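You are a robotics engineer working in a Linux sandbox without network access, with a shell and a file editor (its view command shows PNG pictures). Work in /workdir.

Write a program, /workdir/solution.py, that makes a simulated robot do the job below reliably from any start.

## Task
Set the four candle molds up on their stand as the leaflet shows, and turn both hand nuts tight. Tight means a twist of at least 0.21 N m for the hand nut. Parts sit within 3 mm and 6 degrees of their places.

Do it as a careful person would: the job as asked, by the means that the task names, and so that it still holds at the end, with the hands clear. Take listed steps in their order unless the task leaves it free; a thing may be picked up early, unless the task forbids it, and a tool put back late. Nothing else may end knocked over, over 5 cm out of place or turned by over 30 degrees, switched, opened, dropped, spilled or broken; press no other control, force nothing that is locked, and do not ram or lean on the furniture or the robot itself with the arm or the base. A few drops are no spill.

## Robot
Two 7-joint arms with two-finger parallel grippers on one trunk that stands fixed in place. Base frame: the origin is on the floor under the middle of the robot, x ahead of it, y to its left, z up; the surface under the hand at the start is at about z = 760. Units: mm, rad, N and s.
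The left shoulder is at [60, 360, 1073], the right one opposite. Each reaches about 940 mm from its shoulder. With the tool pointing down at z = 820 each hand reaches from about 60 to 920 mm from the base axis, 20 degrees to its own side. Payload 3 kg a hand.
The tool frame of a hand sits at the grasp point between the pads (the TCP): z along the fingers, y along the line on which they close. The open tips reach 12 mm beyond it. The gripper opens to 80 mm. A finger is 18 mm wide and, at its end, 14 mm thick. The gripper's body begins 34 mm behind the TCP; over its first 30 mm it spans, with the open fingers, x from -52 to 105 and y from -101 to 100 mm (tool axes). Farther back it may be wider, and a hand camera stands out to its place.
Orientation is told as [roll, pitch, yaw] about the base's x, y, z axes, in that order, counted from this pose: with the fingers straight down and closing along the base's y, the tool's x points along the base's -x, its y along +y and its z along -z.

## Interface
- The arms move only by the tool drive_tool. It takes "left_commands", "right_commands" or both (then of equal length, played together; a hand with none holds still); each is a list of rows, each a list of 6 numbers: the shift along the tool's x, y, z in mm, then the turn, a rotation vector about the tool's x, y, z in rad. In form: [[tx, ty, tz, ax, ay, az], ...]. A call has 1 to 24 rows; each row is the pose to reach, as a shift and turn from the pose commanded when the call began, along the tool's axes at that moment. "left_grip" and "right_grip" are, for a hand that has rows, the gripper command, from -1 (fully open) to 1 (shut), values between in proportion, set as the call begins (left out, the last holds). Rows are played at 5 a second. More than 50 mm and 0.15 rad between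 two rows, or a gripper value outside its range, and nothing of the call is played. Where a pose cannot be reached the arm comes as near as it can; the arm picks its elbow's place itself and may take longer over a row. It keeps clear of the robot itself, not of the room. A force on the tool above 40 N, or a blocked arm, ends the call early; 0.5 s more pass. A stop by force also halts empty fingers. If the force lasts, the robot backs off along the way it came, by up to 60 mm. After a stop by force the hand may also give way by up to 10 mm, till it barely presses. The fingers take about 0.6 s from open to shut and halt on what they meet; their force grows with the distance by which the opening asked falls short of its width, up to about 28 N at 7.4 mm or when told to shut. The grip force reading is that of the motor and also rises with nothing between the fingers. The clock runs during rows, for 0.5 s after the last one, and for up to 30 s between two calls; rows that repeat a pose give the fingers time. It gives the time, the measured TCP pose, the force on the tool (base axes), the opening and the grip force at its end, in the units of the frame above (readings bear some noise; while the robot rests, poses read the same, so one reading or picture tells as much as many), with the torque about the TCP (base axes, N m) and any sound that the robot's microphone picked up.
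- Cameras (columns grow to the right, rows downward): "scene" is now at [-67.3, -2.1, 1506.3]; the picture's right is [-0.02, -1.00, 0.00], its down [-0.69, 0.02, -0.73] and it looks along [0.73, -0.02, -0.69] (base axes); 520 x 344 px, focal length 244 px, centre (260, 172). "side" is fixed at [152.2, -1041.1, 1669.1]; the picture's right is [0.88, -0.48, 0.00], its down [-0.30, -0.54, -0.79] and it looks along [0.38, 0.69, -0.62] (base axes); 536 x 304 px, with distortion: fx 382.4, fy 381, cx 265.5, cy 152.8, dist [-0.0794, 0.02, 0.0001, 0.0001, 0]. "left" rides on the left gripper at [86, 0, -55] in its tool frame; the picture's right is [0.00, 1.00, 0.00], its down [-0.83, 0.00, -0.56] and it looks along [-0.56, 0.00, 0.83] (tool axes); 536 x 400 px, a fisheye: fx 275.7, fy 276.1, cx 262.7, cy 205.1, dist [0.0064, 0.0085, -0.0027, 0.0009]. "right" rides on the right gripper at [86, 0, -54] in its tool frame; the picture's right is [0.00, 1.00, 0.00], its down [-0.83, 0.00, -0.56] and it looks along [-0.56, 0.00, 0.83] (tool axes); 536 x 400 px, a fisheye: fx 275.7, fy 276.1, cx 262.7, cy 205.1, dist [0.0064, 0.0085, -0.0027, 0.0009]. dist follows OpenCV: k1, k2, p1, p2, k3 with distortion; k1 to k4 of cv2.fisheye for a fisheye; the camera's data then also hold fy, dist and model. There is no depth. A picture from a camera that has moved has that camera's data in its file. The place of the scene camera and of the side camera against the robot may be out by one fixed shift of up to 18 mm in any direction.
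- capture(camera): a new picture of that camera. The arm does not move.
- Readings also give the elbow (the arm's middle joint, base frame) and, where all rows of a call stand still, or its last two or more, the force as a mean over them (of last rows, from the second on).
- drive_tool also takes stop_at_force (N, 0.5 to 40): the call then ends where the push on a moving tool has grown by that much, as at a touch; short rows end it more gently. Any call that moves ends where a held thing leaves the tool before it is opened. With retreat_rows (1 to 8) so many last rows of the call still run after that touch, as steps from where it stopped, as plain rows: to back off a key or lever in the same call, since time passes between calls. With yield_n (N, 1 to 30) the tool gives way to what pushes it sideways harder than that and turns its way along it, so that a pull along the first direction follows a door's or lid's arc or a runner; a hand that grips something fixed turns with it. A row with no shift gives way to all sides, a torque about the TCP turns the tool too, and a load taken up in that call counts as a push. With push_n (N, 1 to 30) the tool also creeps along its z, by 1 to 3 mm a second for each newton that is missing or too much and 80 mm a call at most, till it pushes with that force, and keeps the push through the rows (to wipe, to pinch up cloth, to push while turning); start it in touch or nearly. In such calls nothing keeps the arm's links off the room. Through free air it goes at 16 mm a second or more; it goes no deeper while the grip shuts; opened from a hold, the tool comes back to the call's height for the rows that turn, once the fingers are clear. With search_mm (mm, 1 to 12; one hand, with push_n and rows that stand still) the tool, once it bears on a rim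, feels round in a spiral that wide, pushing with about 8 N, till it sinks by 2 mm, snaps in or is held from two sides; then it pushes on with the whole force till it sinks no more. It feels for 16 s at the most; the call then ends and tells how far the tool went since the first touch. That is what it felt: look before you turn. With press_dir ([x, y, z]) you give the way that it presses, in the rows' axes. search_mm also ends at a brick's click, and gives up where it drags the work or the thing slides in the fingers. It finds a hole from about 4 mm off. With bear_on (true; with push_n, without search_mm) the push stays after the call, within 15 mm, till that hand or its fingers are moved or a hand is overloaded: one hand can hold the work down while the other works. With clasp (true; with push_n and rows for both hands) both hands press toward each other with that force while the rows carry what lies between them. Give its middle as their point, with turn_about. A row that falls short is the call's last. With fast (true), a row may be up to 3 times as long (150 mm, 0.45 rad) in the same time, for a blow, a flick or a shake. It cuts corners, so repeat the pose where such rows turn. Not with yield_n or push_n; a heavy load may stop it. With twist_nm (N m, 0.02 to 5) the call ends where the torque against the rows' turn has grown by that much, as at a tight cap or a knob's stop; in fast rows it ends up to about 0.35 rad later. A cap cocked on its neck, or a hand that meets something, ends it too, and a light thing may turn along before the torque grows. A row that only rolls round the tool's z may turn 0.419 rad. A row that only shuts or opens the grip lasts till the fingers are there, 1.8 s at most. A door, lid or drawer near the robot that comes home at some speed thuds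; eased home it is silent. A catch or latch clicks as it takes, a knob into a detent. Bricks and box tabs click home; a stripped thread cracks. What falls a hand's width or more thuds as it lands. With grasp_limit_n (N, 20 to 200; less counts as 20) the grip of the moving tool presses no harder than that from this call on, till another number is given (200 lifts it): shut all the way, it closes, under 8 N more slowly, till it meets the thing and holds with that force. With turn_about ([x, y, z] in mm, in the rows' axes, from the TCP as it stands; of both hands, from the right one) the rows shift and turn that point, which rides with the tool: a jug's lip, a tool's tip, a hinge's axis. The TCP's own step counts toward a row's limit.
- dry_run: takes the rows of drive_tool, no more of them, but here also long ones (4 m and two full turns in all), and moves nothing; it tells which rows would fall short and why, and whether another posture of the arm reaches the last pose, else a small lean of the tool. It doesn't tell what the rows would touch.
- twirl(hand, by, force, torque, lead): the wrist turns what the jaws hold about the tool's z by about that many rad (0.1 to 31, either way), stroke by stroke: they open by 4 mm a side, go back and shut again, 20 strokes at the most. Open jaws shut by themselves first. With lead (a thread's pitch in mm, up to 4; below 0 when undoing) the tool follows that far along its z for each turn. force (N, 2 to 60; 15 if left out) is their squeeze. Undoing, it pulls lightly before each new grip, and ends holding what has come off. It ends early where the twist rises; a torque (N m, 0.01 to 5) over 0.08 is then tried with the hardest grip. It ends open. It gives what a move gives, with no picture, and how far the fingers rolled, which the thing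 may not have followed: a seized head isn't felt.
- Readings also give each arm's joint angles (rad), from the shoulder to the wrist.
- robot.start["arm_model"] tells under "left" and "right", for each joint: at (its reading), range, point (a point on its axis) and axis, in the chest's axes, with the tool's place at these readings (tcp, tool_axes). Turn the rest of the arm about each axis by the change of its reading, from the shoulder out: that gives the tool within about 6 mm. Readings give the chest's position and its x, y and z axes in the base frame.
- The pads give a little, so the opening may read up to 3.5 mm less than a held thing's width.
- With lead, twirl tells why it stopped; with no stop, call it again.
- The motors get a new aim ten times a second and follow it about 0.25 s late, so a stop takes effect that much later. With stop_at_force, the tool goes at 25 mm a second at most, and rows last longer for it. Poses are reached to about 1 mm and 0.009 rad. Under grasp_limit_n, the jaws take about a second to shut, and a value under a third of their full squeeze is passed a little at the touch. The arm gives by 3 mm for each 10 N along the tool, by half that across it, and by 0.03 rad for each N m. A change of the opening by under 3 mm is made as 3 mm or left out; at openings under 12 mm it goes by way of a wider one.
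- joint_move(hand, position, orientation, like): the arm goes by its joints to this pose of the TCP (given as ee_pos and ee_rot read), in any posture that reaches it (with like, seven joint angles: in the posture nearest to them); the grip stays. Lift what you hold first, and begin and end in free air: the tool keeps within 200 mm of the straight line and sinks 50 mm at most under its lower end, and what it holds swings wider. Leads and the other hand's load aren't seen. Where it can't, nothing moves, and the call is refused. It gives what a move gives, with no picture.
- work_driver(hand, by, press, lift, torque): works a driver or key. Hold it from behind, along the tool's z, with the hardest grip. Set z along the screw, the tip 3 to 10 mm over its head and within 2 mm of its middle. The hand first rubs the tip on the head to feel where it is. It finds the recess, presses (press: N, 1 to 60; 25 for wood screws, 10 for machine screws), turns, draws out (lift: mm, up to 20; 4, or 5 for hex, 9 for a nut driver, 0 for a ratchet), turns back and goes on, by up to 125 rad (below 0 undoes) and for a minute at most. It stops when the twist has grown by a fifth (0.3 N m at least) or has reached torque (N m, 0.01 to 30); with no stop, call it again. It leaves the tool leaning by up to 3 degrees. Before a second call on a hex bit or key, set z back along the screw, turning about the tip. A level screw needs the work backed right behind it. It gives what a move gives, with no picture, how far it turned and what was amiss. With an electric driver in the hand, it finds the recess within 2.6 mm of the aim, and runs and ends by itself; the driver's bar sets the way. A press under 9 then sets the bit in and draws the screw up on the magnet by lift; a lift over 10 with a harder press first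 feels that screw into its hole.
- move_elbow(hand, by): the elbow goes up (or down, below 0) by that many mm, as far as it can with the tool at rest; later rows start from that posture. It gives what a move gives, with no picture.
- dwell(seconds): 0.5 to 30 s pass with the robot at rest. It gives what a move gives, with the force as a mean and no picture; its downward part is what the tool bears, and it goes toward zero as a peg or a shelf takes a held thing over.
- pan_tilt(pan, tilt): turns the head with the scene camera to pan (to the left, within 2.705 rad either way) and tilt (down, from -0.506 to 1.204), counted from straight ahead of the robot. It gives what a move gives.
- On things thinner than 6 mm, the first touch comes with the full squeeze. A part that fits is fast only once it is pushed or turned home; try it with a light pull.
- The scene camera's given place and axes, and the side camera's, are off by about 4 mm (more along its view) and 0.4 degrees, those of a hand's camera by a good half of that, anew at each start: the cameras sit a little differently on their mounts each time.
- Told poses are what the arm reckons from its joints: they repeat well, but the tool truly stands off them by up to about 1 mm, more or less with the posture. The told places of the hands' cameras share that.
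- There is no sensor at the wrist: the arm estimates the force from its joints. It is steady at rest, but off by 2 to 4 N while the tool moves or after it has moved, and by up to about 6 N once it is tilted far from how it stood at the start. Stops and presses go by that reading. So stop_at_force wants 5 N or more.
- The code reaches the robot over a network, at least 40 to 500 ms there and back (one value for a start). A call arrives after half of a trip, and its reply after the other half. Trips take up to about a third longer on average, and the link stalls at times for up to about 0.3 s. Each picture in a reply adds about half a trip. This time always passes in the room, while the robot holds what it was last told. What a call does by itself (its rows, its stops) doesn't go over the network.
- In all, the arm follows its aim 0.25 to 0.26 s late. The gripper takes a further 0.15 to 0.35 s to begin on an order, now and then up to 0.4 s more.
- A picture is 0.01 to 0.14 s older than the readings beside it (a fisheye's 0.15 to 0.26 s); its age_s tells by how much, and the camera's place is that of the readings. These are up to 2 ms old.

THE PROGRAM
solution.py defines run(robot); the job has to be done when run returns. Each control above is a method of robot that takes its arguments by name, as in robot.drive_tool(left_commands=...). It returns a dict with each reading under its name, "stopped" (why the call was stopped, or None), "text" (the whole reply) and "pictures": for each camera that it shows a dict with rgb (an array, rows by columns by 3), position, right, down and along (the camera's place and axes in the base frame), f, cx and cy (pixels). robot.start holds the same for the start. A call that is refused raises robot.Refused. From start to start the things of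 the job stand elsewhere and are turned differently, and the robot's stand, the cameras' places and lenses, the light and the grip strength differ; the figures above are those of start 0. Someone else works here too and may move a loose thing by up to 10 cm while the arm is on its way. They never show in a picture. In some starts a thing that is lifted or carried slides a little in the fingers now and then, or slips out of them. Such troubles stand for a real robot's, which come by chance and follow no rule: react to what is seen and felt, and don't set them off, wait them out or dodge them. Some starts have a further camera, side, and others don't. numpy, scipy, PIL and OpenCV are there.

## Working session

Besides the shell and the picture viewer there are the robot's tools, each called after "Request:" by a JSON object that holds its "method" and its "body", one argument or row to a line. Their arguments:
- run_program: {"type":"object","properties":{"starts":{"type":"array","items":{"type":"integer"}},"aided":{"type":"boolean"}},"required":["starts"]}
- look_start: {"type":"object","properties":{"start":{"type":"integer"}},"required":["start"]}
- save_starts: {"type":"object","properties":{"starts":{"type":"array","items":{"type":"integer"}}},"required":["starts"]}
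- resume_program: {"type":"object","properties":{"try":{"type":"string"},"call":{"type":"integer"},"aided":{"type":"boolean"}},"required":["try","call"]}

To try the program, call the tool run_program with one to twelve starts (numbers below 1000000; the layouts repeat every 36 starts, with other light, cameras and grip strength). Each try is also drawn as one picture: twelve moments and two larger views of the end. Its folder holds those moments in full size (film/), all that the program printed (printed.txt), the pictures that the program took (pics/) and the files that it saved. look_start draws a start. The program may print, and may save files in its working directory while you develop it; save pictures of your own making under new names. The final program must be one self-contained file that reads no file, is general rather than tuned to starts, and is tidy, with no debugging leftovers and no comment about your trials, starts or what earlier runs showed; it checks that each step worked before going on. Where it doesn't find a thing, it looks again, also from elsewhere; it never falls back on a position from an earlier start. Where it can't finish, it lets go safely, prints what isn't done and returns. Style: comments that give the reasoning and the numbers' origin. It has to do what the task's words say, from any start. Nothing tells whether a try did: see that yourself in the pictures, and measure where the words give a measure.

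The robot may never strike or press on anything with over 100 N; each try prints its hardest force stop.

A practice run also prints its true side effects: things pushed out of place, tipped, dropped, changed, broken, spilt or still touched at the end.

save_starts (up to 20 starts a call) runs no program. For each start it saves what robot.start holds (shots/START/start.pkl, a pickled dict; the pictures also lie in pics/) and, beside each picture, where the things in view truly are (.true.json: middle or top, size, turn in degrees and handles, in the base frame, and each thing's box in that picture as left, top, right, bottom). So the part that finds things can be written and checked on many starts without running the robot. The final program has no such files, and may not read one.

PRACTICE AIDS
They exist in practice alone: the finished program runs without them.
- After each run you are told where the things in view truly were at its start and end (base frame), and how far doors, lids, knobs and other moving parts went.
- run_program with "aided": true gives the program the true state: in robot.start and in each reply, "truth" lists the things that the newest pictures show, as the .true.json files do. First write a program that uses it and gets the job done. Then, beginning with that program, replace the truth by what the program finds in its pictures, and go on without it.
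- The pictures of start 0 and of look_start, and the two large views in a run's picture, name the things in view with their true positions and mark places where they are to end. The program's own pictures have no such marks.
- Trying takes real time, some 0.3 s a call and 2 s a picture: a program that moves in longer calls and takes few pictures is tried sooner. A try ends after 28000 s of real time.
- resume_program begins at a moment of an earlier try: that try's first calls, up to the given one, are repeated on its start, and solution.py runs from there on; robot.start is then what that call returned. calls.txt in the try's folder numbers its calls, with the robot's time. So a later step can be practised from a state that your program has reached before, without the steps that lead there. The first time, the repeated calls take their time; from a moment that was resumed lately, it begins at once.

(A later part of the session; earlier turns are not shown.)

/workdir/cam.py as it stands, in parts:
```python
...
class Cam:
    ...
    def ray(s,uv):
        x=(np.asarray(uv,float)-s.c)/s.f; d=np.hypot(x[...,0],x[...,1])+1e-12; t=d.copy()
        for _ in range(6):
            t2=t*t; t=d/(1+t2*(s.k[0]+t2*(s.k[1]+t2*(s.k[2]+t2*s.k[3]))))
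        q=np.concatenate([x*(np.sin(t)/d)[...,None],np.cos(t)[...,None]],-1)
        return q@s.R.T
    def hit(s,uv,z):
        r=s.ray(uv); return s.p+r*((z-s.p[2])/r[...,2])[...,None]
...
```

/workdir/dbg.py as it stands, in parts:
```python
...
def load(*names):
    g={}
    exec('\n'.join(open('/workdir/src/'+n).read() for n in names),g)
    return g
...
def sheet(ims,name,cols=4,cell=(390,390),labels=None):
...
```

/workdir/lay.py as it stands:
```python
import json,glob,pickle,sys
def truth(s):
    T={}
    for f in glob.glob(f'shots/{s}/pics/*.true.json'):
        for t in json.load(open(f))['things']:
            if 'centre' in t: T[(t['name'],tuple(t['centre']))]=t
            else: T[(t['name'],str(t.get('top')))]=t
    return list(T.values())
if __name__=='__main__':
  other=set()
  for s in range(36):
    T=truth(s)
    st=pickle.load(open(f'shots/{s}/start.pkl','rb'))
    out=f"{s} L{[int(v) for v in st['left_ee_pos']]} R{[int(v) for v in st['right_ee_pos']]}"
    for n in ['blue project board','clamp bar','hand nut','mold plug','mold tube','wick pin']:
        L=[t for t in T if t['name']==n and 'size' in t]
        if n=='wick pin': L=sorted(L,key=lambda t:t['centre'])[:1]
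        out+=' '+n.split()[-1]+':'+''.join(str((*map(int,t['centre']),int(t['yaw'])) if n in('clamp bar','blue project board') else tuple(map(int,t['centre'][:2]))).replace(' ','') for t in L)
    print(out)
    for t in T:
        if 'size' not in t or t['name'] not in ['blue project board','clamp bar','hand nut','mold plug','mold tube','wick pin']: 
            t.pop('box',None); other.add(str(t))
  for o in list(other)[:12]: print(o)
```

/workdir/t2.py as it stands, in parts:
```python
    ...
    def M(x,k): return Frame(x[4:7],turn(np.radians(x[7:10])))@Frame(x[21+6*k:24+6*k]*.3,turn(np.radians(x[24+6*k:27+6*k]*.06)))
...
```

View /workdir/start0/pics/000_scene.png

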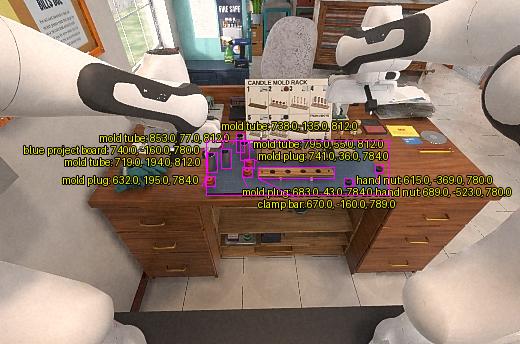

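```bash
cd /workdir && cat solution.py && cat t1.py && python3 lay.py | head -40 && ls pics v runs/007_start0 runs/007_start0/pics | head -120
```

```text
import numpy as np, cv2, pickle, time
from scipy.spatial.transform import Rotation as Rot
R0=np.diag([-1.,1.,-1.]); Z=np.array([0,0,1.])
def rpy2R(r): return Rot.from_euler('xyz',r).as_matrix()@R0
def ori(yaw=0,tilt=0): return Rot.from_euler('ZY',[yaw,-tilt],degrees=True).as_matrix()@R0
def gapcmd(g): return float(np.clip(1-g/40,-1,1))
class Bot:
    def __init__(s,robot):
        s.r=robot; s.last=robot.start; s.shots=[]; s.cmd={h:list(s.pose(h)) for h in('left','right')}; s.n={'left':1,'right':1}
    def pose(s,h): return np.array(s.last[h+'_ee_pos']),rpy2R(s.last[h+'_ee_rot'])
    def sync(s,h): s.cmd[h]=list(s.pose(h)); s.n[h]=1
    def say(s,h,tag,p=None):
        q,Q=s.pose(h); L=s.last
        extra=[l for l in L['text'].split('\n') if not l.startswith(('left','right','time','chest','head'))]
        print(tag,h,np.round(q,1),'' if p is None else np.round(q-p,1),np.round(L[h+'_ee_rot'],3),'F',L[h+'_contact_force'],'T',L[h+'_torque'],'gap',L[h+'_finger_gap'],L[h+'_gripper_force'],'t',L['time'],extra or '')
    def go(s,h,p=None,R=None,gap=None,step=45,hold=0,tag='go',**kw):
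        p=s.cmd[h][0] if p is None else np.array(p,float)
        R=s.cmd[h][1] if R is None else R
        while True:
            p0,Rc=s.cmd[h]
            d=Rc.T@(p-p0); a=Rot.from_matrix(Rc.T@R).as_rotvec()
            n=int(max(1,np.ceil(np.linalg.norm(d)/step),np.ceil(np.linalg.norm(a)/.14))); m=min(n,24-hold)
            rows=[list(map(float,np.r_[d,a]*(i+1)/n)) for i in range(m)]; rows+=rows[-1:]*hold
            arg={h+'_commands':rows}
            if gap is not None: arg[h+'_grip']=gapcmd(gap)
            s.last=s.r.drive_tool(**arg,**kw)
            if s.last['stopped'] or 'push_n' in kw or 'yield_n' in kw: s.sync(h); break
            s.cmd[h]=[p0+Rc@d*m/n,Rc@Rot.from_rotvec(a*m/n).as_matrix()]
            if m==n: break
        if not s.last['stopped'] and not kw and np.linalg.norm(s.last[h+'_contact_force'])<5:
            s.n[h]=min(s.n[h]+1,6); q,Q=s.pose(h)
            s.cmd[h]=[s.cmd[h][0]+(q-s.cmd[h][0])/s.n[h],Rot.from_rotvec(Rot.from_matrix(Q@s.cmd[h][1].T).as_rotvec()/s.n[h]).as_matrix()@s.cmd[h][1]]
        s.say(h,tag,p)
        return s.last
    def shot(s,h,tag='',names=()):
        r=s.r.capture(camera=h)
        pic=dict(r['pictures'][h]); pic['tcp']=s.pose(h) if h in('left','right') else None; pic['tag']=tag; pic['hand']=h; pic['truth']=r.get('truth')
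        if h in('left','right'): pic['gap']=s.last[h+'_finger_gap']
        s.shots.append(pic); pickle.dump(s.shots,open('shots.pkl','wb'))
        for t in r.get('truth') or []:
            if t['name'] in names: print('    true',tag,t['name'],t.get('centre'),t.get('yaw'),t.get('tilt'),t.get('foot_top_z'))
        return r
def run(robot):
    b=Bot(robot); h='right'
    b.go('left',[400,420,1080])
    def v(p,yaw,tilt,tag):
        b.go(h,p,ori(yaw,tilt)); b.shot(h,tag)
    v([740,-160,1020],0,0,'s'); v([770,-160,960],0,0,'s'); v([760,-160,990],0,30,'s'); v([760,-160,970],0,-12,'s')
    v([760,-160,970],-45,0,'s'); v([760,-160,970],-85,0,'s');v([760,-160,970],0,0,'s'); v([760,-160,970],45,0,'s'); v([760,-160,970],90,0,'s'); v([780,-100,970],90,20,'s');  v([780,-220,970],90,-25,'s')
    v([760,-160,970],135,0,'s'); v([760,-160,970],180,0,'s'); v([790,-100,950],180,-30,'s'); v([790,-220,950],180,-30,'s'); v([690,-160,950],180,0,'s'); v([690,-160,900],180,-20,'b')
    v([800,-400,960],180,-15,'p'); v([850,-400,940],180,-25,'p'); v([800,-400,960],90,0,'p'); v([800,-400,960],0,10,'p'); v([790,-400,940],0,30,'p')
    v([615,-369,900],0,0,'n'); v([615,-369,820],0,0,'n'); v([615,-369,820],60,-15,'n'); v([615,-369,820],120,20,'n')
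    b.go(h,[615,-369,1000]); b.go(h,[450,-450,1050],ori(30,0))
    h='left'
    v([700,120,1020],0,0,'l'); v([720,150,900],0,0,'l'); v([700,150,900],0,30,'l'); v([720,150,900],-60,0,'l'); v([700,150,900],-120,0,'l'); v([700,120,900],-180,0,'l'); v([740,135,890],-180,-30,'l'); v([632,195,890],-180,-15,'l'); v([632,195,830],-180,-10,'l'); v([632,195,830],-90,0,'l'); v([632,195,830],-10,30,'l')
from dbg import *
g=load('a_geom.py','b_fit.py'); globals().update(g)
S=pickle.load(open('runs/003_start0/shots.pkl','rb'))
V=lambda i,m=Frame(): View(S[i],Frame(*S[i]['tcp']),80,m)
vs=[V(i) for i in (0,3,4,5,6,7,8,9,12)]
import time; t=time.time()
f=fit(vs,'stand',Frame([800,-160,772]),freedom((10,10,5),(0,0,3)),mount=Frame(),windows=(7,7,4,2.5,2,2))
print(f.frame.p,f.frame.yaw,f.score,f.count,f.mount.p,np.degrees(turn_of(f.mount.R)),time.time()-t)
ims=[]
for i in (0,3,4,5,6,7,8,9,12):
    v=V(i,f.mount); q=fit([v],'stand',f.frame,freedom((10,10,.5),(0,0,3)))
    print(i,q.frame.p.round(2),round(q.frame.yaw,2),round(q.score,2),q.count)
    if i in(3,6,8): ims.append(draw(g,v,[('stand',q.frame)],sc=3))
sheet(ims,'v/a.png',1,(1560,500))
0 L[486, 201, 1039] R[624, -314, 1099] board:(740,-160,780,-90) bar:(670,-160,789,-90) nut:(615,-369)(689,-523) plug:(741,36)(878,184)(683,43)(632,195) tube:(853,77)(738,135)(795,55)(719,194) pin:(811,-428)
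1 L[563, 212, 1076] R[603, -231, 1095] board:(740,-160,780,-90) bar:(670,-160,789,-90) nut:(649,-369)(712,-503) plug:(720,55)(720,130)(578,-40)(601,63) tube:(872,183)(788,45)(806,119)(763,197) pin:(811,-428)
2 L[578, 258, 1117] R[517, -169, 1100] board:(740,-160,780,-90) bar:(670,-160,789,-90) nut:(665,-376)(692,-508) plug:(720,55)(869,194)(687,200)(581,-43) tube:(740,133)(865,130)(814,54)(801,182) pin:(811,-428)
3 L[559, 217, 1034] R[590, -209, 1080] board:(740,-160,780,-90) bar:(670,-160,789,-90) nut:(630,-375)(700,-445) plug:(720,55)(720,130)(666,214)(564,114) tube:(871,39)(859,184)(777,55)(779,167) pin:(811,-428)
4 L[573, 259, 1066] R[369, -643, 1022] board: bar:(670,-160,789,-90) nut:(631,-391)(712,-502) plug:(750,66)(785,197)(565,-83)(628,170) tube:(817,61)(859,199)(707,194)(877,40) pin:(811,-428)
5 L[590, 240, 1071] R[600, -264, 1098] board:(740,-160,780,-90) bar:(670,-160,789,-90) nut:(740,-385)(650,-509) plug:(708,72)(800,115)(620,38)(566,179) tube:(865,55)(862,194)(702,147)(803,190) pin:(811,-428)
6 L[546, 196, 1124] R[456, -727, 1096] board: bar:(670,-160,789,-90) nut:(740,-357)(651,-542) plug:(724,196)(728,76)(580,-35)(621,95) tube:(848,199)(851,139)(827,63)(795,130) pin:(811,-428)
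7 L[587, 230, 1064] R[572, -284, 1053] board:(740,-160,780,-90) bar:(670,-160,789,-90) nut:(643,-376)(712,-485) plug:(748,58)(720,130)(625,164)(582,-63) tube:(834,65)(797,126)(837,192)(748,191) pin:(811,-428)
8 L[525, 189, 1114] R[626, -234, 1071] board:(740,-160,780,-90) bar:(670,-160,789,-90) nut:(651,-375)(682,-495) plug:(720,55)(720,130)(592,98)(889,193) tube:(799,49)(821,185)(691,185)(795,130) pin:(811,-428)
9 L[544, 350, 1042] R[599, -253, 1065] board: bar:(670,-110,789,-90) nut:(581,-150)(700,-395) plug:(720,105)(720,180)(665,151)(597,201) tube:(865,105)(863,223)(795,105)(780,168) pin:(811,-378)
10 L[549, 203, 1030] R[346, -666, 1052] board: bar:(670,-210,789,-90) nut:(588,-416)(669,-561) plug:(718,19)(720,80)(581,32)(650,9) tube:(693,144)(779,64)(784,-10)(826,149) pin:(811,-478)
11 L[487, 217, 1091] R[619, -189, 1081] board:(740,-110,780,-90) bar:(670,-110,789,-90) nut:(665,-342)(698,-417) plug:(720,105)(720,169)(576,120)(607,-32) tube:(869,250)(777,122)(728,243)(832,163) pin:(811,-378)
12 L[603, 202, 1106] R[538, -804, 1123] board: bar:(670,-160,789,-90) nut:(604,-246)(556,-146) plug:(720,55)(795,117)(597,-36)(628,186) tube:(861,71)(824,200)(860,135)(760,193) pin:(811,-428)
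13 L[582, 221, 1085] R[526, -290, 1122] board: bar:(670,-160,789,-90) nut:(626,-390)(699,-490) plug:(726,36)(751,199)(609,124)(603,-61) tube:(865,55)(814,119)(795,55)(727,126) pin:(811,-428)
14 L[554, 286, 1028] R[616, -245, 1023] board:(740,-160,780,-90) bar:(670,-160,789,-90) nut:(584,-193)(683,-514) plug:(728,126)(691,198)(577,45)(617,150) tube:(840,57)(774,199)(878,122)(880,193) pin:(811,-428)
15 L[592, 334, 1122] R[383, -628, 1058] board: bar:(670,-160,789,-90) nut:(597,-317)(697,-486) plug:(720,55)(829,201)(638,124)(578,179) tube:(853,45)(865,130)(730,146)(796,103) pin:(811,-428)
16 L[512, 281, 1019] R[494, -213, 1115] board: bar:(670,-160,789,-90) nut:(734,-410)(658,-511) plug:(862,197)(709,172)(593,-66)(616,110) tube:(865,55)(862,110)(795,82)(736,88) pin:(811,-428)
17 L[511, 361, 1044] R[570, -109, 1118] board: bar:(670,-60,789,-90) nut:(610,-110)(685,-435) plug:(774,164)(704,223)(847,316)(661,160) tube:(865,155)(869,217)(775,297)(694,290) pin:(811,-328)
18 L[580, 336, 1117] R[589, -287, 1088] board:(740,-160,780,-90) bar:(670,-160,789,-90) nut:(627,-355)(663,-515) plug:(860,99)(720,130)(564,72)(567,182) tube:(825,195)(741,194)(819,38)(795,130) pin:(811,-428)
19 L[562, 364, 1052] R[388, -621, 1021] board: bar:(670,-160,789,-90) nut:(738,-358)(657,-540) plug:(741,202)(725,111)(657,125)(636,215) tube:(865,55)(851,199)(795,55)(795,130) pin:(811,-428)
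20 L[491, 186, 1116] R[373, -639, 1041] board: bar:(670,-160,789,-90) nut:(597,-421)(672,-512) plug:(876,148)(740,171)(566,-77)(676,175) tube:(865,55)(809,189)(743,54)(795,130) pin:(811,-428)
21 L[518, 182, 1073] R[376, -635, 1099] board: bar:(670,-160,789,-90) nut:(672,-387)(642,-498) plug:(698,67)(720,130)(609,60)(732,214) tube:(865,55)(870,175)(769,39)(804,174) pin:(811,-428)
22 L[585, 243, 1105] R[598, -260, 1114] board:(740,-160,780,-90) bar:(670,-160,789,-90) nut:(583,-329)(643,-517) plug:(753,41)(719,113)(595,67)(601,-111) tube:(747,192)(818,136)(846,201)(860,66) pin:(811,-428)
23 L[598, 286, 1018] R[382, -629, 1086] board: bar:(670,-160,789,-90) nut:(614,-421)(659,-517) plug:(830,202)(720,130)(601,195)(565,28) tube:(865,55)(865,130)(805,136)(695,198) pin:(811,-428)
24 L[607, 260, 1060] R[526, -264, 1108] board: bar:(670,-160,789,-90) nut:(633,-425)(626,-507) plug:(720,55)(717,200)(576,-1)(646,43) tube:(867,126)(785,195)(793,43)(878,48) pin:(811,-428)
25 L[551, 428, 1017] R[519, -106, 1047] board: bar:(670,-60,789,-90) nut:(733,-255)(703,-383) plug:(720,155)(720,230)(650,193)(565,230) tube:(877,218)(783,194)(707,303)(800,266) pin:(811,-328)
26 L[532, 192, 1048] R[572, -240, 1082] board:(740,-160,780,-90) bar:(670,-160,789,-90) nut:(624,-369)(712,-469) plug:(714,121)(872,120)(610,182)(590,-45) tube:(714,187)(870,181)(880,40)(799,194) pin:(811,-428)
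27 L[460, 255, 1107] R[589, -192, 1120] board:(740,-160,780,-90) bar:(670,-160,789,-90) nut:(646,-360)(667,-514) plug:(725,73)(877,204)(576,54)(626,176) tube:(814,111)(852,46)(795,55)(772,186) pin:(811,-428)
28 L[509, 158, 1118] R[581, -285, 1090] board:(740,-160,780,-90) bar:(670,-160,789,-90) nut:(731,-358)(684,-535) plug:(730,204)(720,130)(586,-95)(592,36) tube:(741,72)(857,120)(862,193)(833,56) pin:(811,-428)
29 L[613, 276, 1056] R[385, -624, 1069] board: bar:(670,-160,789,-90) nut:(708,-399)(666,-502) plug:(743,213)(720,130)(578,85)(642,189) tube:(865,55)(839,185)(782,41)(795,130) pin:(811,-428)
30 L[580, 306, 1078] R[559, -217, 1067] board:(740,-160,780,-90) bar:(670,-160,789,-90) nut:(667,-386)(706,-511) plug:(740,91)(734,156)(599,203)(663,165) tube:(850,72)(865,130)(812,130)(832,182) pin:(811,-428)
31 L[597, 211, 1031] R[561, -209, 1091] board:(740,-160,780,-90) bar:(670,-160,789,-90) nut:(605,-427)(694,-488) plug:(743,35)(710,93)(565,-35)(588,201) tube:(761,191)(776,120)(866,107)(837,184) pin:(811,-428)
32 L[478, 189, 1085] R[378, -633, 1032] board: bar:(670,-110,789,-90) nut:(600,-325)(705,-486) plug:(720,105)(703,168)(581,150)(601,-39) tube:(824,99)(865,180)(878,245)(786,225) pin:(811,-378)
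33 L[608, 228, 1109] R[460, -724, 1102] board: bar:(670,-160,789,-90) nut:(639,-406)(700,-445) plug:(875,54)(737,192)(650,140)(593,-16) tube:(880,203)(865,130)(782,63)(795,130) pin:(811,-428)
34 L[499, 234, 1046] R[594, -125, 1017] board:(740,-110,780,-90) bar:(670,-110,789,-90) nut:(764,-326)(688,-484) plug:(715,193)(865,163)(597,112)(619,249) tube:(750,248)(789,112)(824,243)(795,180) pin:(811,-378)
35 L[540, 144, 1072] R[343, -669, 1080] board: bar:(670,-210,789,-90) nut:(637,-449)(661,-552) plug:(738,6)(780,76)(578,-57)(567,73) tube:(745,195)(874,28)(869,86)(811,137) pin:(811,-478)
{'name': 'teal t-shirt', 'centre': [691.0, 539.0, 791.0], 'corners': [[784.0, 588.0, 761.0], [593.0, 615.0, 778.0], [603.0, 518.0, 834.0], [762.0, 435.0, 762.0]], 'top_z': 861.0, 'own_corners': [[659.0, 528.0, 769.0], [685.0, 521.0, 761.0], [749.0, 453.0, 761.0], [664.0, 639.0, 762.0]], 'lies_open': 0.21, 'neck': [735.0, 556.0, 762.0]}
{'name': 'teal t-shirt', 'centre': [691.0, 589.0, 791.0], 'corners': [[784.0, 638.0, 761.0], [593.0, 665.0, 778.0], [603.0, 568.0, 834.0], [762.0, 485.0, 762.0]], 'top_z': 861.0, 'own_corners': [[659.0, 578.0, 769.0], [685.0, 571.0, 761.0], [749.0, 503.0, 761.0], [664.0, 689.0, 762.0]], 'lies_open': 0.21, 'neck': [735.0, 606.0, 762.0]}
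{'name': 'teal t-shirt', 'centre': [691.0, 489.0, 791.0], 'corners': [[784.0, 538.0, 761.0], [593.0, 565.0, 778.0], [603.0, 468.0, 834.0], [762.0, 385.0, 762.0]], 'top_z': 861.0, 'own_corners': [[659.0, 478.0, 769.0], [685.0, 471.0, 761.0], [749.0, 403.0, 761.0], [664.0, 589.0, 762.0]], 'lies_open': 0.21, 'neck': [735.0, 506.0, 762.0]}
{'name': 'teal t-shirt', 'centre': [691.0, 439.0, 791.0], 'corners': [[784.0, 488.0, 761.0], [593.0, 515.0, 778.0], [602.0, 418.0, 834.0], [762.0, 335.0, 762.0]], 'top_z': 861.0, 'own_corners': [[659.0, 428.0, 769.0], [685.0, 421.0, 761.0], [749.0, 353.0, 761.0], [664.0, 539.0, 762.0]], 'lies_open': 0.21, 'neck': [735.0, 456.0, 762.0]}
pics:

runs/007_start0:
calls.txt
film
film.png
pics
printed.txt
shots.pkl
solution.py

runs/007_start0/pics:
000_left.json
000_left.png
000_right.json
000_right.png
000_scene.json
000_scene.png
000_side.json
000_side.png
003_right.json
003_right.png
006_right.json
006_right.png
008_right.json
008_right.png
011_right.json
011_right.png
013_right.json
013_right.png
015_right.json
015_right.png
018_right.json
018_right.png
021_right.json
021_right.png
023_right.json
023_right.png
025_right.json
025_right.png
028_right.json
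028_right.png
030_right.json
030_right.png
033_right.json
033_right.png
035_right.json
035_right.png
037_right.json
037_right.png
040_right.json
040_right.png
042_right.json
042_right.png
045_right.json
045_right.png
047_right.json
047_right.png
050_right.json
050_right.png
052_right.json
052_right.png
055_right.json
055_right.png
057_right.json
057_right.png
059_right.json
059_right.png
062_right.json
062_right.png
064_right.json
064_right.png
070_left.json
070_left.png
072_left.json
072_left.png
074_left.json
074_left.png
077_left.json
077_left.png
080_left.json
080_left.png
082_left.json
082_left.png
085_left.json
085_left.png
087_left.json
087_left.png
089_left.json
089_left.png
092_left.json
092_left.png
094_left.json
094_left.png

v:
a.png
b.png
c.png
m.png
s0_left.png
s0_right.png
s0_scene.png
s0_side.png
```

```bash
cd /workdir && cat > t4.py <<'E'
from dbg import *
S=pickle.load(open('runs/007_start0/shots.pkl','rb'))
for i,s in enumerate(S): print(i,s['tag'],s['hand'],s['tcp'][0].round(),end=' | ')
ids=[0,2,12,13,17,20,22,26,27,28,31,32]
sheet([np.ascontiguousarray(S[i]['rgb'][::-1,::-1]) for i in ids],'v/a.png',3,(536,400),ids)
E
python3 t4.py
```

```text
0 s right [ 740. -160. 1021.] | 1 s right [ 770. -160.  960.] | 2 s right [ 760. -160.  990.] | 3 s right [ 760. -159.  971.] | 4 s right [ 760. -161.  969.] | 5 s right [ 760. -160.  970.] | 6 s right [ 760. -159.  970.] | 7 s right [ 760. -160.  970.] | 8 s right [ 760. -161.  970.] | 9 s right [ 780. -100.  971.] | 10 s right [ 780. -220.  970.] | 11 s right [ 760. -160.  969.] | 12 s right [ 760. -160.  970.] | 13 s right [ 789. -100.  950.] | 14 s right [ 790. -220.  950.] | 15 s right [ 690. -160.  950.] | 16 b right [ 690. -160.  899.] | 17 p right [ 800. -398.  960.] | 18 p right [ 850. -401.  940.]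 | 19 p right [ 800. -400.  959.] | 20 p right [ 800. -400.  959.] | 21 p right [ 790. -400.  940.] | 22 n right [ 615. -369.  900.] | 23 n right [ 615. -369.  820.] | 24 n right [ 615. -369.  819.] | 25 n right [ 615. -369.  820.] | 26 l left [ 700.  121. 1021.] | 27 l left [720. 150. 901.] | 28 l left [699. 150. 901.] | 29 l left [720. 150. 900.] | 30 l left [700. 150. 900.] | 31 l left [701. 120. 900.] | 32 l left [740. 135. 890.] | 33 l left [632. 196. 890.] | 34 l left [632. 195. 830.] | 35 l left [632. 196. 829.] | 36 l left [632. 195. 829.] | 
```

View /workdir/v/a.png

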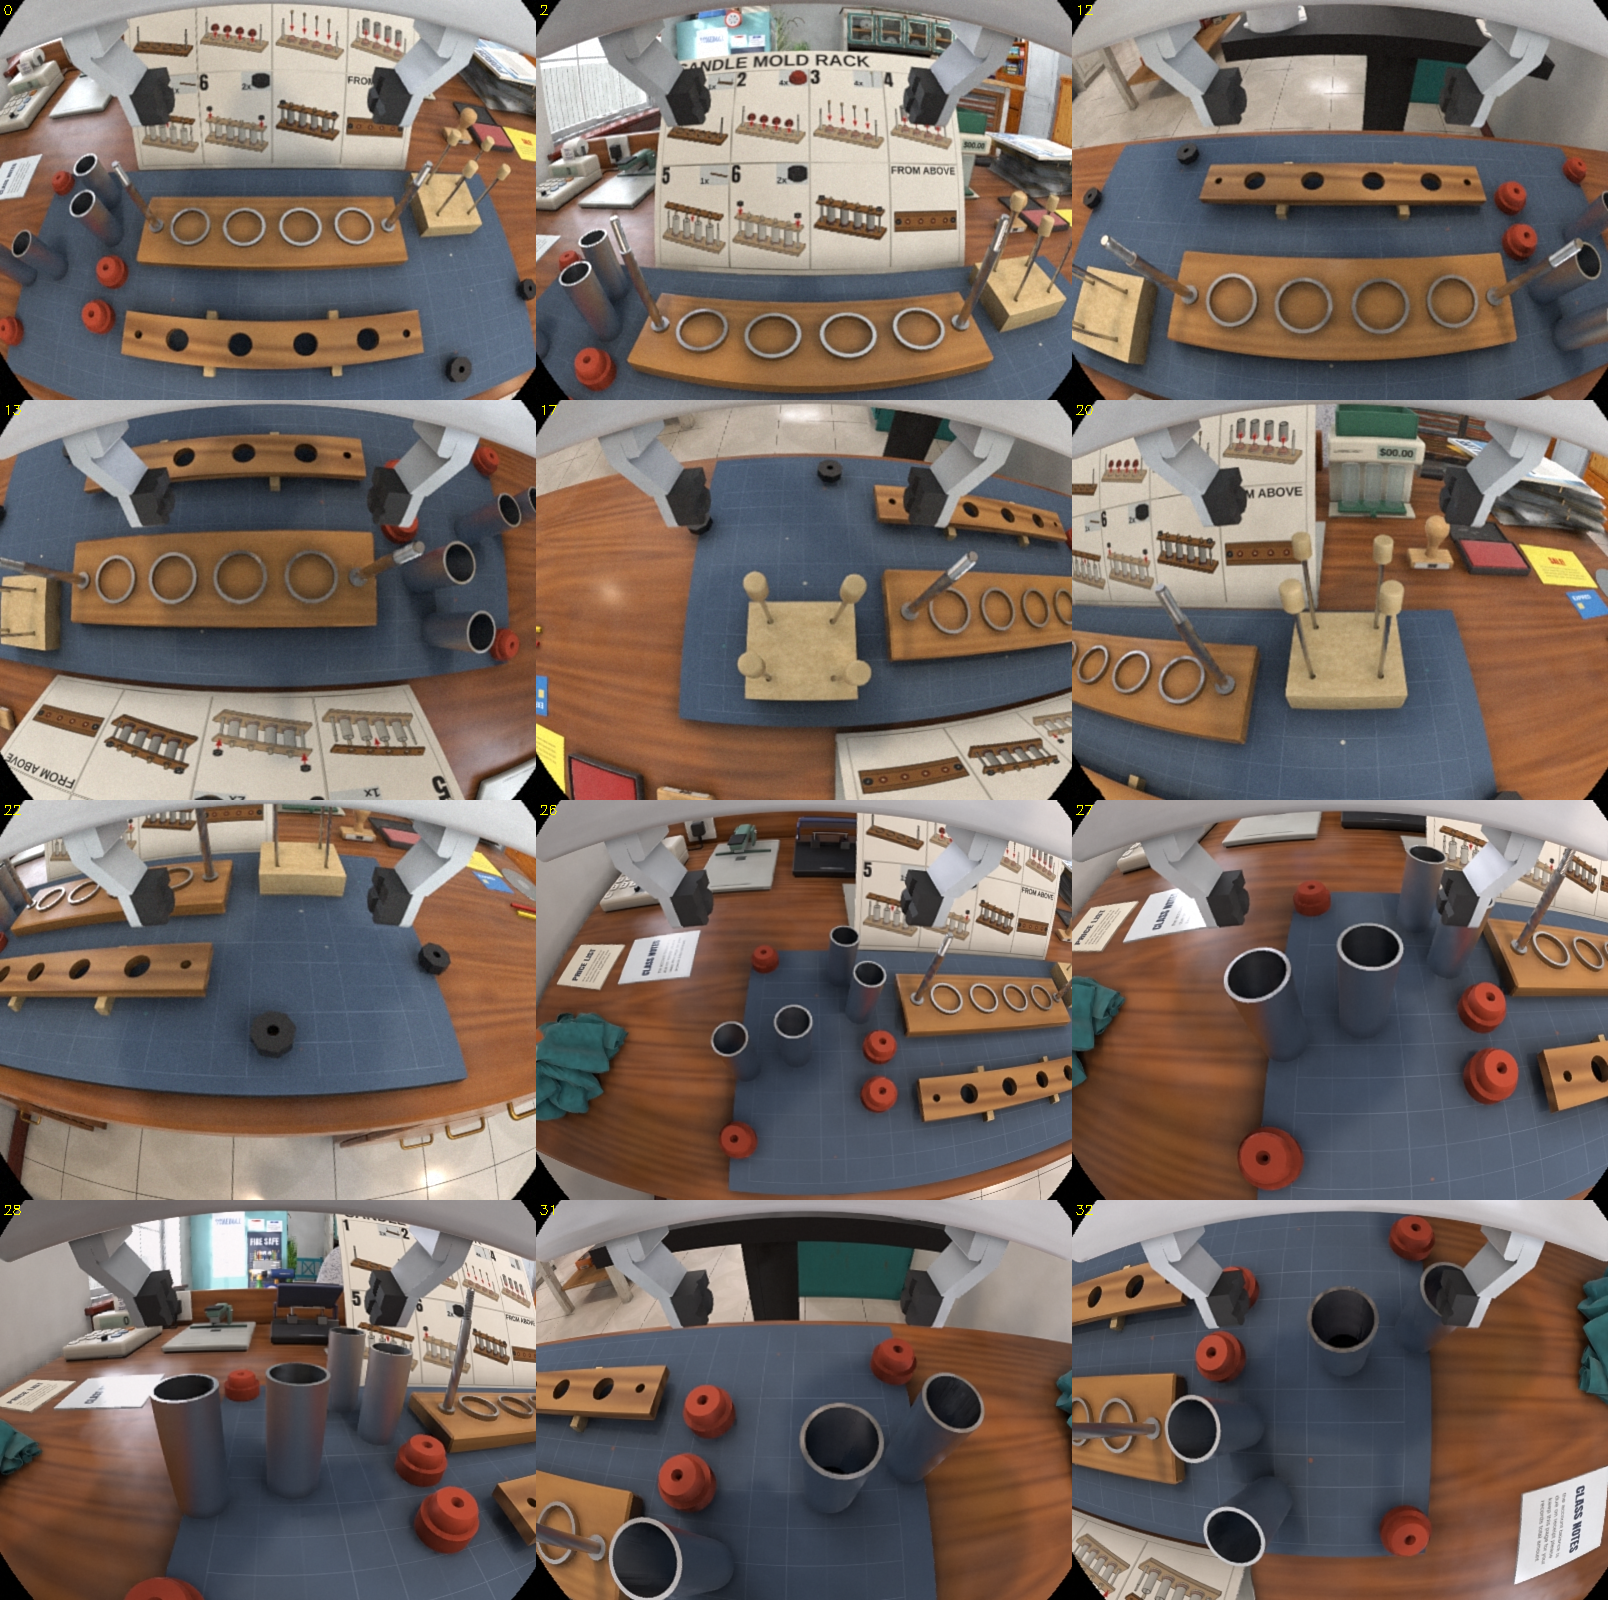

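```bash
cd /workdir && cat > t5.py <<'E'
from dbg import *
from cam import *
S=pickle.load(open('runs/007_start0/shots.pkl','rb'))
st=pickle.load(open('shots/0/start.pkl','rb'))
print([k for k in st]); print(st['text'][-900:])
def tri(obs):
    A=np.zeros((3,3));b=np.zeros(3)
    for i,(u,v) in obs:
        c=Cam(S[i]); r=c.ray([535-u,399-v]); M=np.eye(3)-np.outer(r,r); A+=M;b+=M@c.p
    return np.linalg.solve(A,b).round()
print('low left',tri([(0,(138,168)),(2,(655-536,267)),(13,(474,705-400)),(26,(857-536,950-800))]))
print('low right',tri([(0,(404,168)),(2,(963-536,268)),(13,(55,676-400)),(17,(836-536,735-400))]))
c=Cam(S[2])
for u,v in[(668-536,66),(957-536,62),(810-536,52)]:
    r=c.ray([535-u,399-v]); print([ (c.p+r*(x-c.p[0])/r[0]).round() for x in (930,960,1000)])
c=Cam(S[28])
r=c.ray([535-341,399-8]); print([ (c.p+r*(x-c.p[0])/r[0]).round() for x in (930,960,1000)])
c=Cam(S[17])
for u,v in[(748,602),(856,602),(858,698),(745,699)]: print(c.hit([535-(u-536),399-(v-400)],800).round())
E
python3 t5.py; cat t2.py t3.py; python3 -c "
import json
for n in ['scene','side','right','left']:
    for t in json.load(open('/workdir/shots/0/pics/000_%s.true.json'%n))['things']: t.pop('box',0); print(n,str(t)[:200])" | sort -k2 | uniq -f1 | head -40
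```

```text
['stopped', 'text', 'time', 'left_ee_pos', 'left_ee_rot', 'left_contact_force', 'left_torque', 'left_finger_gap', 'left_gripper_force', 'left_joint angles', 'left_elbow', 'right_ee_pos', 'right_ee_rot', 'right_contact_force', 'right_torque', 'right_finger_gap', 'right_gripper_force', 'right_joint angles', 'right_elbow', 'chest position', 'chest axes', 'head pan, tilt', 'pictures', 'arm_model']
time: 0.0
left_ee_pos: [486.4, 201.5, 1039.6]
left_ee_rot: [0.0, 0.0, -0.002]
left_contact_force: [0.0, 0.0, 0.0]
left_torque: [0.0, 0.0, 0.0]
left_finger_gap: 80.1
left_gripper_force: 0.1
left_joint angles: [0.236, -0.241, 0.117, 2.421, 0.035, 0.962, 0.328]
left_elbow: [61.9, 350.1, 1399.1]
right_ee_pos: [624.3, -314.5, 1099.7]
right_ee_rot: [0.0, 0.0, -0.002]
right_contact_force: [0.0, 0.0, 0.0]
right_torque: [0.0, 0.0, 0.0]
right_finger_gap: 80.1
right_gripper_force: 0.0
right_joint angles: [0.089, 0.033, -0.007, 1.951, 0.0, 1.155, 0.082]
right_elbow: [153.1, -351.9, 1385.7]
chest position: [-0.1, -0.0, 1073.1]
chest axes: [[1.0, -0.0002, 0.0], [0.0002, 1.0, 0.0], [0.0, 0.0, 1.0]]
head pan, tilt: [-0.023, 0.756]
low left [905.  56. 792.]
low right [ 917. -372.  763.]
[array([ 930.,  -14., 1010.]), array([ 960.,    2., 1011.]), array([1000.,   24., 1014.])]
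[array([ 930., -311., 1014.]), array([ 960., -328., 1017.]), array([1000., -350., 1020.])]
[array([ 930., -160., 1012.]), array([ 960., -160., 1014.]), array([1000., -160., 1016.])]
[array([930.,  71., 984.]), array([960.,  64., 991.]), array([1000.,   55., 1001.])]
[ 794. -452.  800.]
[ 794. -354.  800.]
[ 879. -355.  800.]
[ 881. -450.  800.]
from dbg import *
import sys
from scipy.optimize import least_squares
g=load('a_geom.py','b_fit.py'); globals().update(g)
def model(d,eye):
    bw,bl,bh,ri,ro,rt,pitch=d
    rows=[]
    C=np.array([[1,1,0],[-1,1,0],[-1,-1,0],[1,-1,0]])*np.array([bw,bl,0])
    for k,(a,b) in enumerate(zip(C,np.roll(C,-1,0))):
        out=unit(np.cross(b-a,Z)); s=(eye-a)@out
        n=50 if k%2 else 15; t=(np.arange(n)[:,None]+1)/(n+1)
        for z,ok in((bh,s<-5),(0,s>25)):
            rows.append(np.hstack([a+t*(b-a)+z*Z,np.tile(np.r_[unit(b-a),out,WOOD,ok],(n,1))]))
    for k in(-1.5,-.5,.5,1.5):
        for e in (circle(ro,rt,METAL,k*pitch),circle(ri,rt,-METAL,k*pitch)): rows.append(np.hstack([e,np.ones((len(e),1))]))
    return np.vstack(rows)
for run in ('007_start0','007_start72'):
  S=pickle.load(open(f'runs/{run}/shots.pkl','rb'))
  idx=[i for i,s in enumerate(S) if s['tag']=='s']
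  for intr in (0,1):
    x=np.r_[800,-160,776,0, np.zeros(6), 45,160,14,20.7,24,22,64, 0,0,0,0, np.zeros(6*len(idx))]
    def M(x,k): return Frame(x[4:7],turn(np.radians(x[7:10])))@Frame(x[21+6*k:24+6*k]*.3,turn(np.radians(x[24+6*k:27+6*k]*.06)))
    def views(x):
        vs=[View(S[i],Frame(*S[i]['tcp']),80,M(x,k)) for k,i in enumerate(idx)]
        for v in vs: v.f=v.f*(1+x[17]/100); v.c=v.c+x[18:20]; v.k=v.k+[x[20]/100,0,0,0]
        return vs
    vs0=views(x)
    for w in (5,3,2,2):
        fr=Frame(x[:3],rot_z(x[3])); data=[]; vs=views(x)
        for v in vs:
            eye=fr.into(v.eye.p); e=model(x[10:17],eye); ok=e[:,12]>0
            for s in SOLIDS['stand'][1:5]: ok&=~s.hides(e[:,:3],eye,1.5)
            E=np.hstack([fr.out(e[:,:3]),e[:,3:6]@fr.R.T,e[:,6:9]@fr.R.T,e[:,9:12]]); ok&=v.shows(E[:,:3])
            E=E[ok]; off,sure,_=match_edges(v,E,w)
            px=v.project(E[:,:3]); al=unit(v.project(E[:,:3]+.1*E[:,3:6])-px); ac=al[:,::-1]*[1,-1]; ac*=np.sign((ac*(v.project(E[:,:3]+.1*E[:,6:9])-px)).sum(1))[:,None]
            data.append((eye,ok,px+ac*off[:,None],ac,sure))
        def res(x,split=False):
            fr=Frame(x[:3],rot_z(x[3])); R=[]
            for k,(v,v0,(eye,ok,tg,ac,sure)) in enumerate(zip(vs,vs0,data)):
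                v.eye=v.told@M(x,k); v.f=v0.f*(1+x[17]/100); v.c=v0.c+x[18:20]; v.k=v0.k+[x[20]/100,0,0,0]
                R.append(((v.project(fr.out(model(x[10:17],eye)[ok,:3]))-tg)*ac).sum(1)*np.sqrt(sure))
            if split: return R
            r=np.hstack(R); sc=max(.4,w/4); r=np.sign(r)*sc*np.sqrt(np.log1p((r/sc)**2)); return np.r_[r,(x[17:21]-[0,-.5,-.5,0])*(0.01 if intr else 1000),x[21:]]
        x=least_squares(res,x,max_nfev=3).x
    np.set_printoptions(precision=2,suppress=True,linewidth=200)
    print(run,'pose',x[:4],'mount',x[4:10],'dims',x[10:17],'intr',x[17:21]); print((x[21:].reshape(-1,6)*[.3,.3,.3,.06,.06,.06]).T); print('   ',np.array([np.median(np.abs(r))*1.48 for r in res(x,True)]))
from dbg import *
np.set_printoptions(precision=2,suppress=True,linewidth=200)
g=load('a_geom.py','b_fit.py'); globals().update(g)
def groups(vs,kind,fr,others=()):
    # residual per outline group, regressed on outward and upward shift
    acc={}
    for v in vs:
        e=visible_edges(v,kind,fr,others)
        if not len(e): continue
        off,sure,gain=match_edges(v,e,2); L=fr.into(e[:,:3])
        for k in range(len(e)):
            vert=abs(e[k,5])>.9
            r=np.hypot(L[k,0],L[k,1]) if kind not in('bar','nut') else 0
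            key=('limb' if vert else round(L[k,2],1),round(r,1),tuple(e[k,9:]))
            if kind=='bar': key+=(abs(L[k,1])>120, round(abs(e[k,6]))if e[k,9]==1 else 0)
            acc.setdefault(key,[]).append((off[k],sure[k],gain[k]@e[k,6:9],gain[k]@fr.R[:,2]))
    for key,a in acc.items():
        a=np.array(a); w=a[:,1]*(np.abs(a[:,0])<1.8); A=a[:,2:]
        x=np.linalg.solve(A.T@(A*w[:,None])+.1*np.eye(2),A.T@(a[:,0]*w))
        print('     ',[float(k) if isinstance(k,np.floating) else k for k in key[:2]],np.array(key[2]),key[3:],len(a),'found %.2f'%w.mean(),'out,up',x,'rms %.2f'%np.sqrt(((a[:,0]-A@x)**2*w).sum()/w.sum()))
ims=[]
for run in ('007_start0','007_start72'):
    S=pickle.load(open(f'runs/{run}/shots.pkl','rb'))
    V=lambda tags,m=Frame(): [View(s,Frame(*s['tcp']),80,m) for s in S if s['tag'] in tags]
    f=fit(V('s'),'stand',Frame([800,-160,772]),freedom((10,10,5),(0,0,3)),mount=Frame(),windows=(7,7,4,2.5,2,2)); m=f.mount
    print(run,f.frame.p,f.frame.yaw,f.score,m.p,np.degrees(turn_of(m.R)))
    vs=V('sb',m); q=fit(vs,'bar',Frame([670,-160,784]),freedom((5,5,2),(0,0,3))); print('bar',q.frame.p,q.frame.yaw,q.score); groups(vs,'bar',q.frame)
    vs=V('n',m); q=max((fit(vs,'nut',Frame([615,-369,772],rot_z(a)),freedom((5,5,2),(0,0,20))) for a in(0,15,30)),key=lambda q:q.score); print('nut',q.frame.p,q.frame.yaw,q.score); groups(vs,'nut',q.frame)
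    if run=='007_start0': ims+=[draw(g,v,[('nut',q.frame)],pad=10) for v in vs[1:]]
    vs=V('p',m)
    for p in ((812,-373),(858,-428)):
        q=fit(vs,'pin',Frame([*p,776]),freedom((3,3,2),(3,3,0)),pivot=(0,0,60)); print('pin',q.frame.p,q.frame.out([0,0,122]),q.frame.tilt,q.score); groups(vs,'pin',q.frame)
    if run=='007_start0': ims+=[draw(g,v,[('pin',q.frame)],pad=10) for v in vs[:4]]
    f=fit(V('l'),'tube',Frame([738,135,772]),freedom((5,5,3)),mount=Frame(),windows=(9,7,4,2.5,2,2)); m=f.mount
    print('tube',f.frame.p,f.score,m.p,np.degrees(turn_of(m.R))); vs=V('l',m); groups(vs,'tube',f.frame)
    if run=='007_start0': ims+=[draw(g,vs[i],[('tube',f.frame)],pad=10) for i in (1,2,6)]
    for p in ((632,195),(683,43)):
        q=fit(vs,'plug',Frame([*p,772]),freedom((5,5,2))); print('plug',q.frame.p,q.score); groups(vs,'plug',q.frame)
        if run=='007_start0' and p[0]==632: ims+=[draw(g,vs[i],[('plug',q.frame)],pad=10) for i in (8,10)]
sheet(ims,'v/a.png')
left {'name': 'blue project board', 'centre': [740.0, -160.0, 780.0], 'size': [730.0, 330.0, 40.0], 'yaw': -90.0, 'tilt': 0, 'foot_top_z': [760.0, 800.0]}
left {'name': 'clamp bar', 'centre': [670.0, -160.0, 789.0], 'size': [316.0, 48.0, 10.0], 'yaw': -90.0, 'tilt': 0, 'foot_top_z': [784.0, 794.0]}
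left {'name': 'hand nut', 'centre': [615.0, -369.0, 780.0], 'size': [32.0, 32.0, 17.0], 'yaw': -125.0, 'tilt': 0, 'foot_top_z': [772.0, 789.0]}
left {'name': 'hand nut', 'centre': [689.0, -523.0, 780.0], 'size': [32.0, 32.0, 17.0], 'yaw': 98.0, 'tilt': 0, 'foot_top_z': [772.0, 789.0]}
left {'name': 'mold plug', 'centre': [632.0, 195.0, 784.0], 'size': [40.0, 40.0, 25.0], 'yaw': 77.0, 'tilt': 0, 'foot_top_z': [772.0, 797.0]}
left {'name': 'mold plug', 'centre': [683.0, 43.0, 784.0], 'size': [40.0, 40.0, 25.0], 'yaw': -7.0, 'tilt': 0, 'foot_top_z': [772.0, 797.0]}
left {'name': 'mold plug', 'centre': [741.0, 36.0, 784.0], 'size': [40.0, 40.0, 25.0], 'yaw': -178.0, 'tilt': 0, 'foot_top_z': [772.0, 797.0]}
left {'name': 'mold plug', 'centre': [878.0, 184.0, 784.0], 'size': [40.0, 40.0, 25.0], 'yaw': 102.0, 'tilt': 0, 'foot_top_z': [772.0, 797.0]}
left {'name': 'mold tube', 'centre': [719.0, 194.0, 812.0], 'size': [37.0, 36.0, 80.0], 'yaw': 86.0, 'tilt': 0, 'foot_top_z': [772.0, 852.0]}
left {'name': 'mold tube', 'centre': [738.0, 135.0, 812.0], 'size': [37.0, 36.0, 80.0], 'yaw': -97.0, 'tilt': 0, 'foot_top_z': [772.0, 852.0]}
left {'name': 'mold tube', 'centre': [795.0, 55.0, 812.0], 'size': [37.0, 36.0, 80.0], 'yaw': -90.0, 'tilt': 0, 'foot_top_z': [772.0, 852.0]}
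left {'name': 'mold tube', 'centre': [853.0, 77.0, 812.0], 'size': [37.0, 36.0, 80.0], 'yaw': 93.0, 'tilt': 0, 'foot_top_z': [772.0, 852.0]}
left {'name': 'wick pin', 'centre': [811.0, -428.0, 837.0], 'size': [13.0, 13.0, 122.0], 'yaw': -90.0, 'tilt': 2, 'foot_top_z': [776.0, 898.0]}
left {'name': 'wick pin', 'centre': [812.0, -373.0, 837.0], 'size': [13.0, 13.0, 122.0], 'yaw': -90.0, 'tilt': 2, 'foot_top_z': [776.0, 898.0]}
left {'name': 'wick pin', 'centre': [858.0, -428.0, 837.0], 'size': [13.0, 13.0, 122.0], 'yaw': -90.0, 'tilt': 2, 'foot_top_z': [776.0, 898.0]}
left {'name': 'wick pin', 'centre': [860.0, -373.0, 837.0], 'size': [13.0, 13.0, 122.0], 'yaw': -90.0, 'tilt': 2, 'foot_top_z': [776.0, 898.0]}
```

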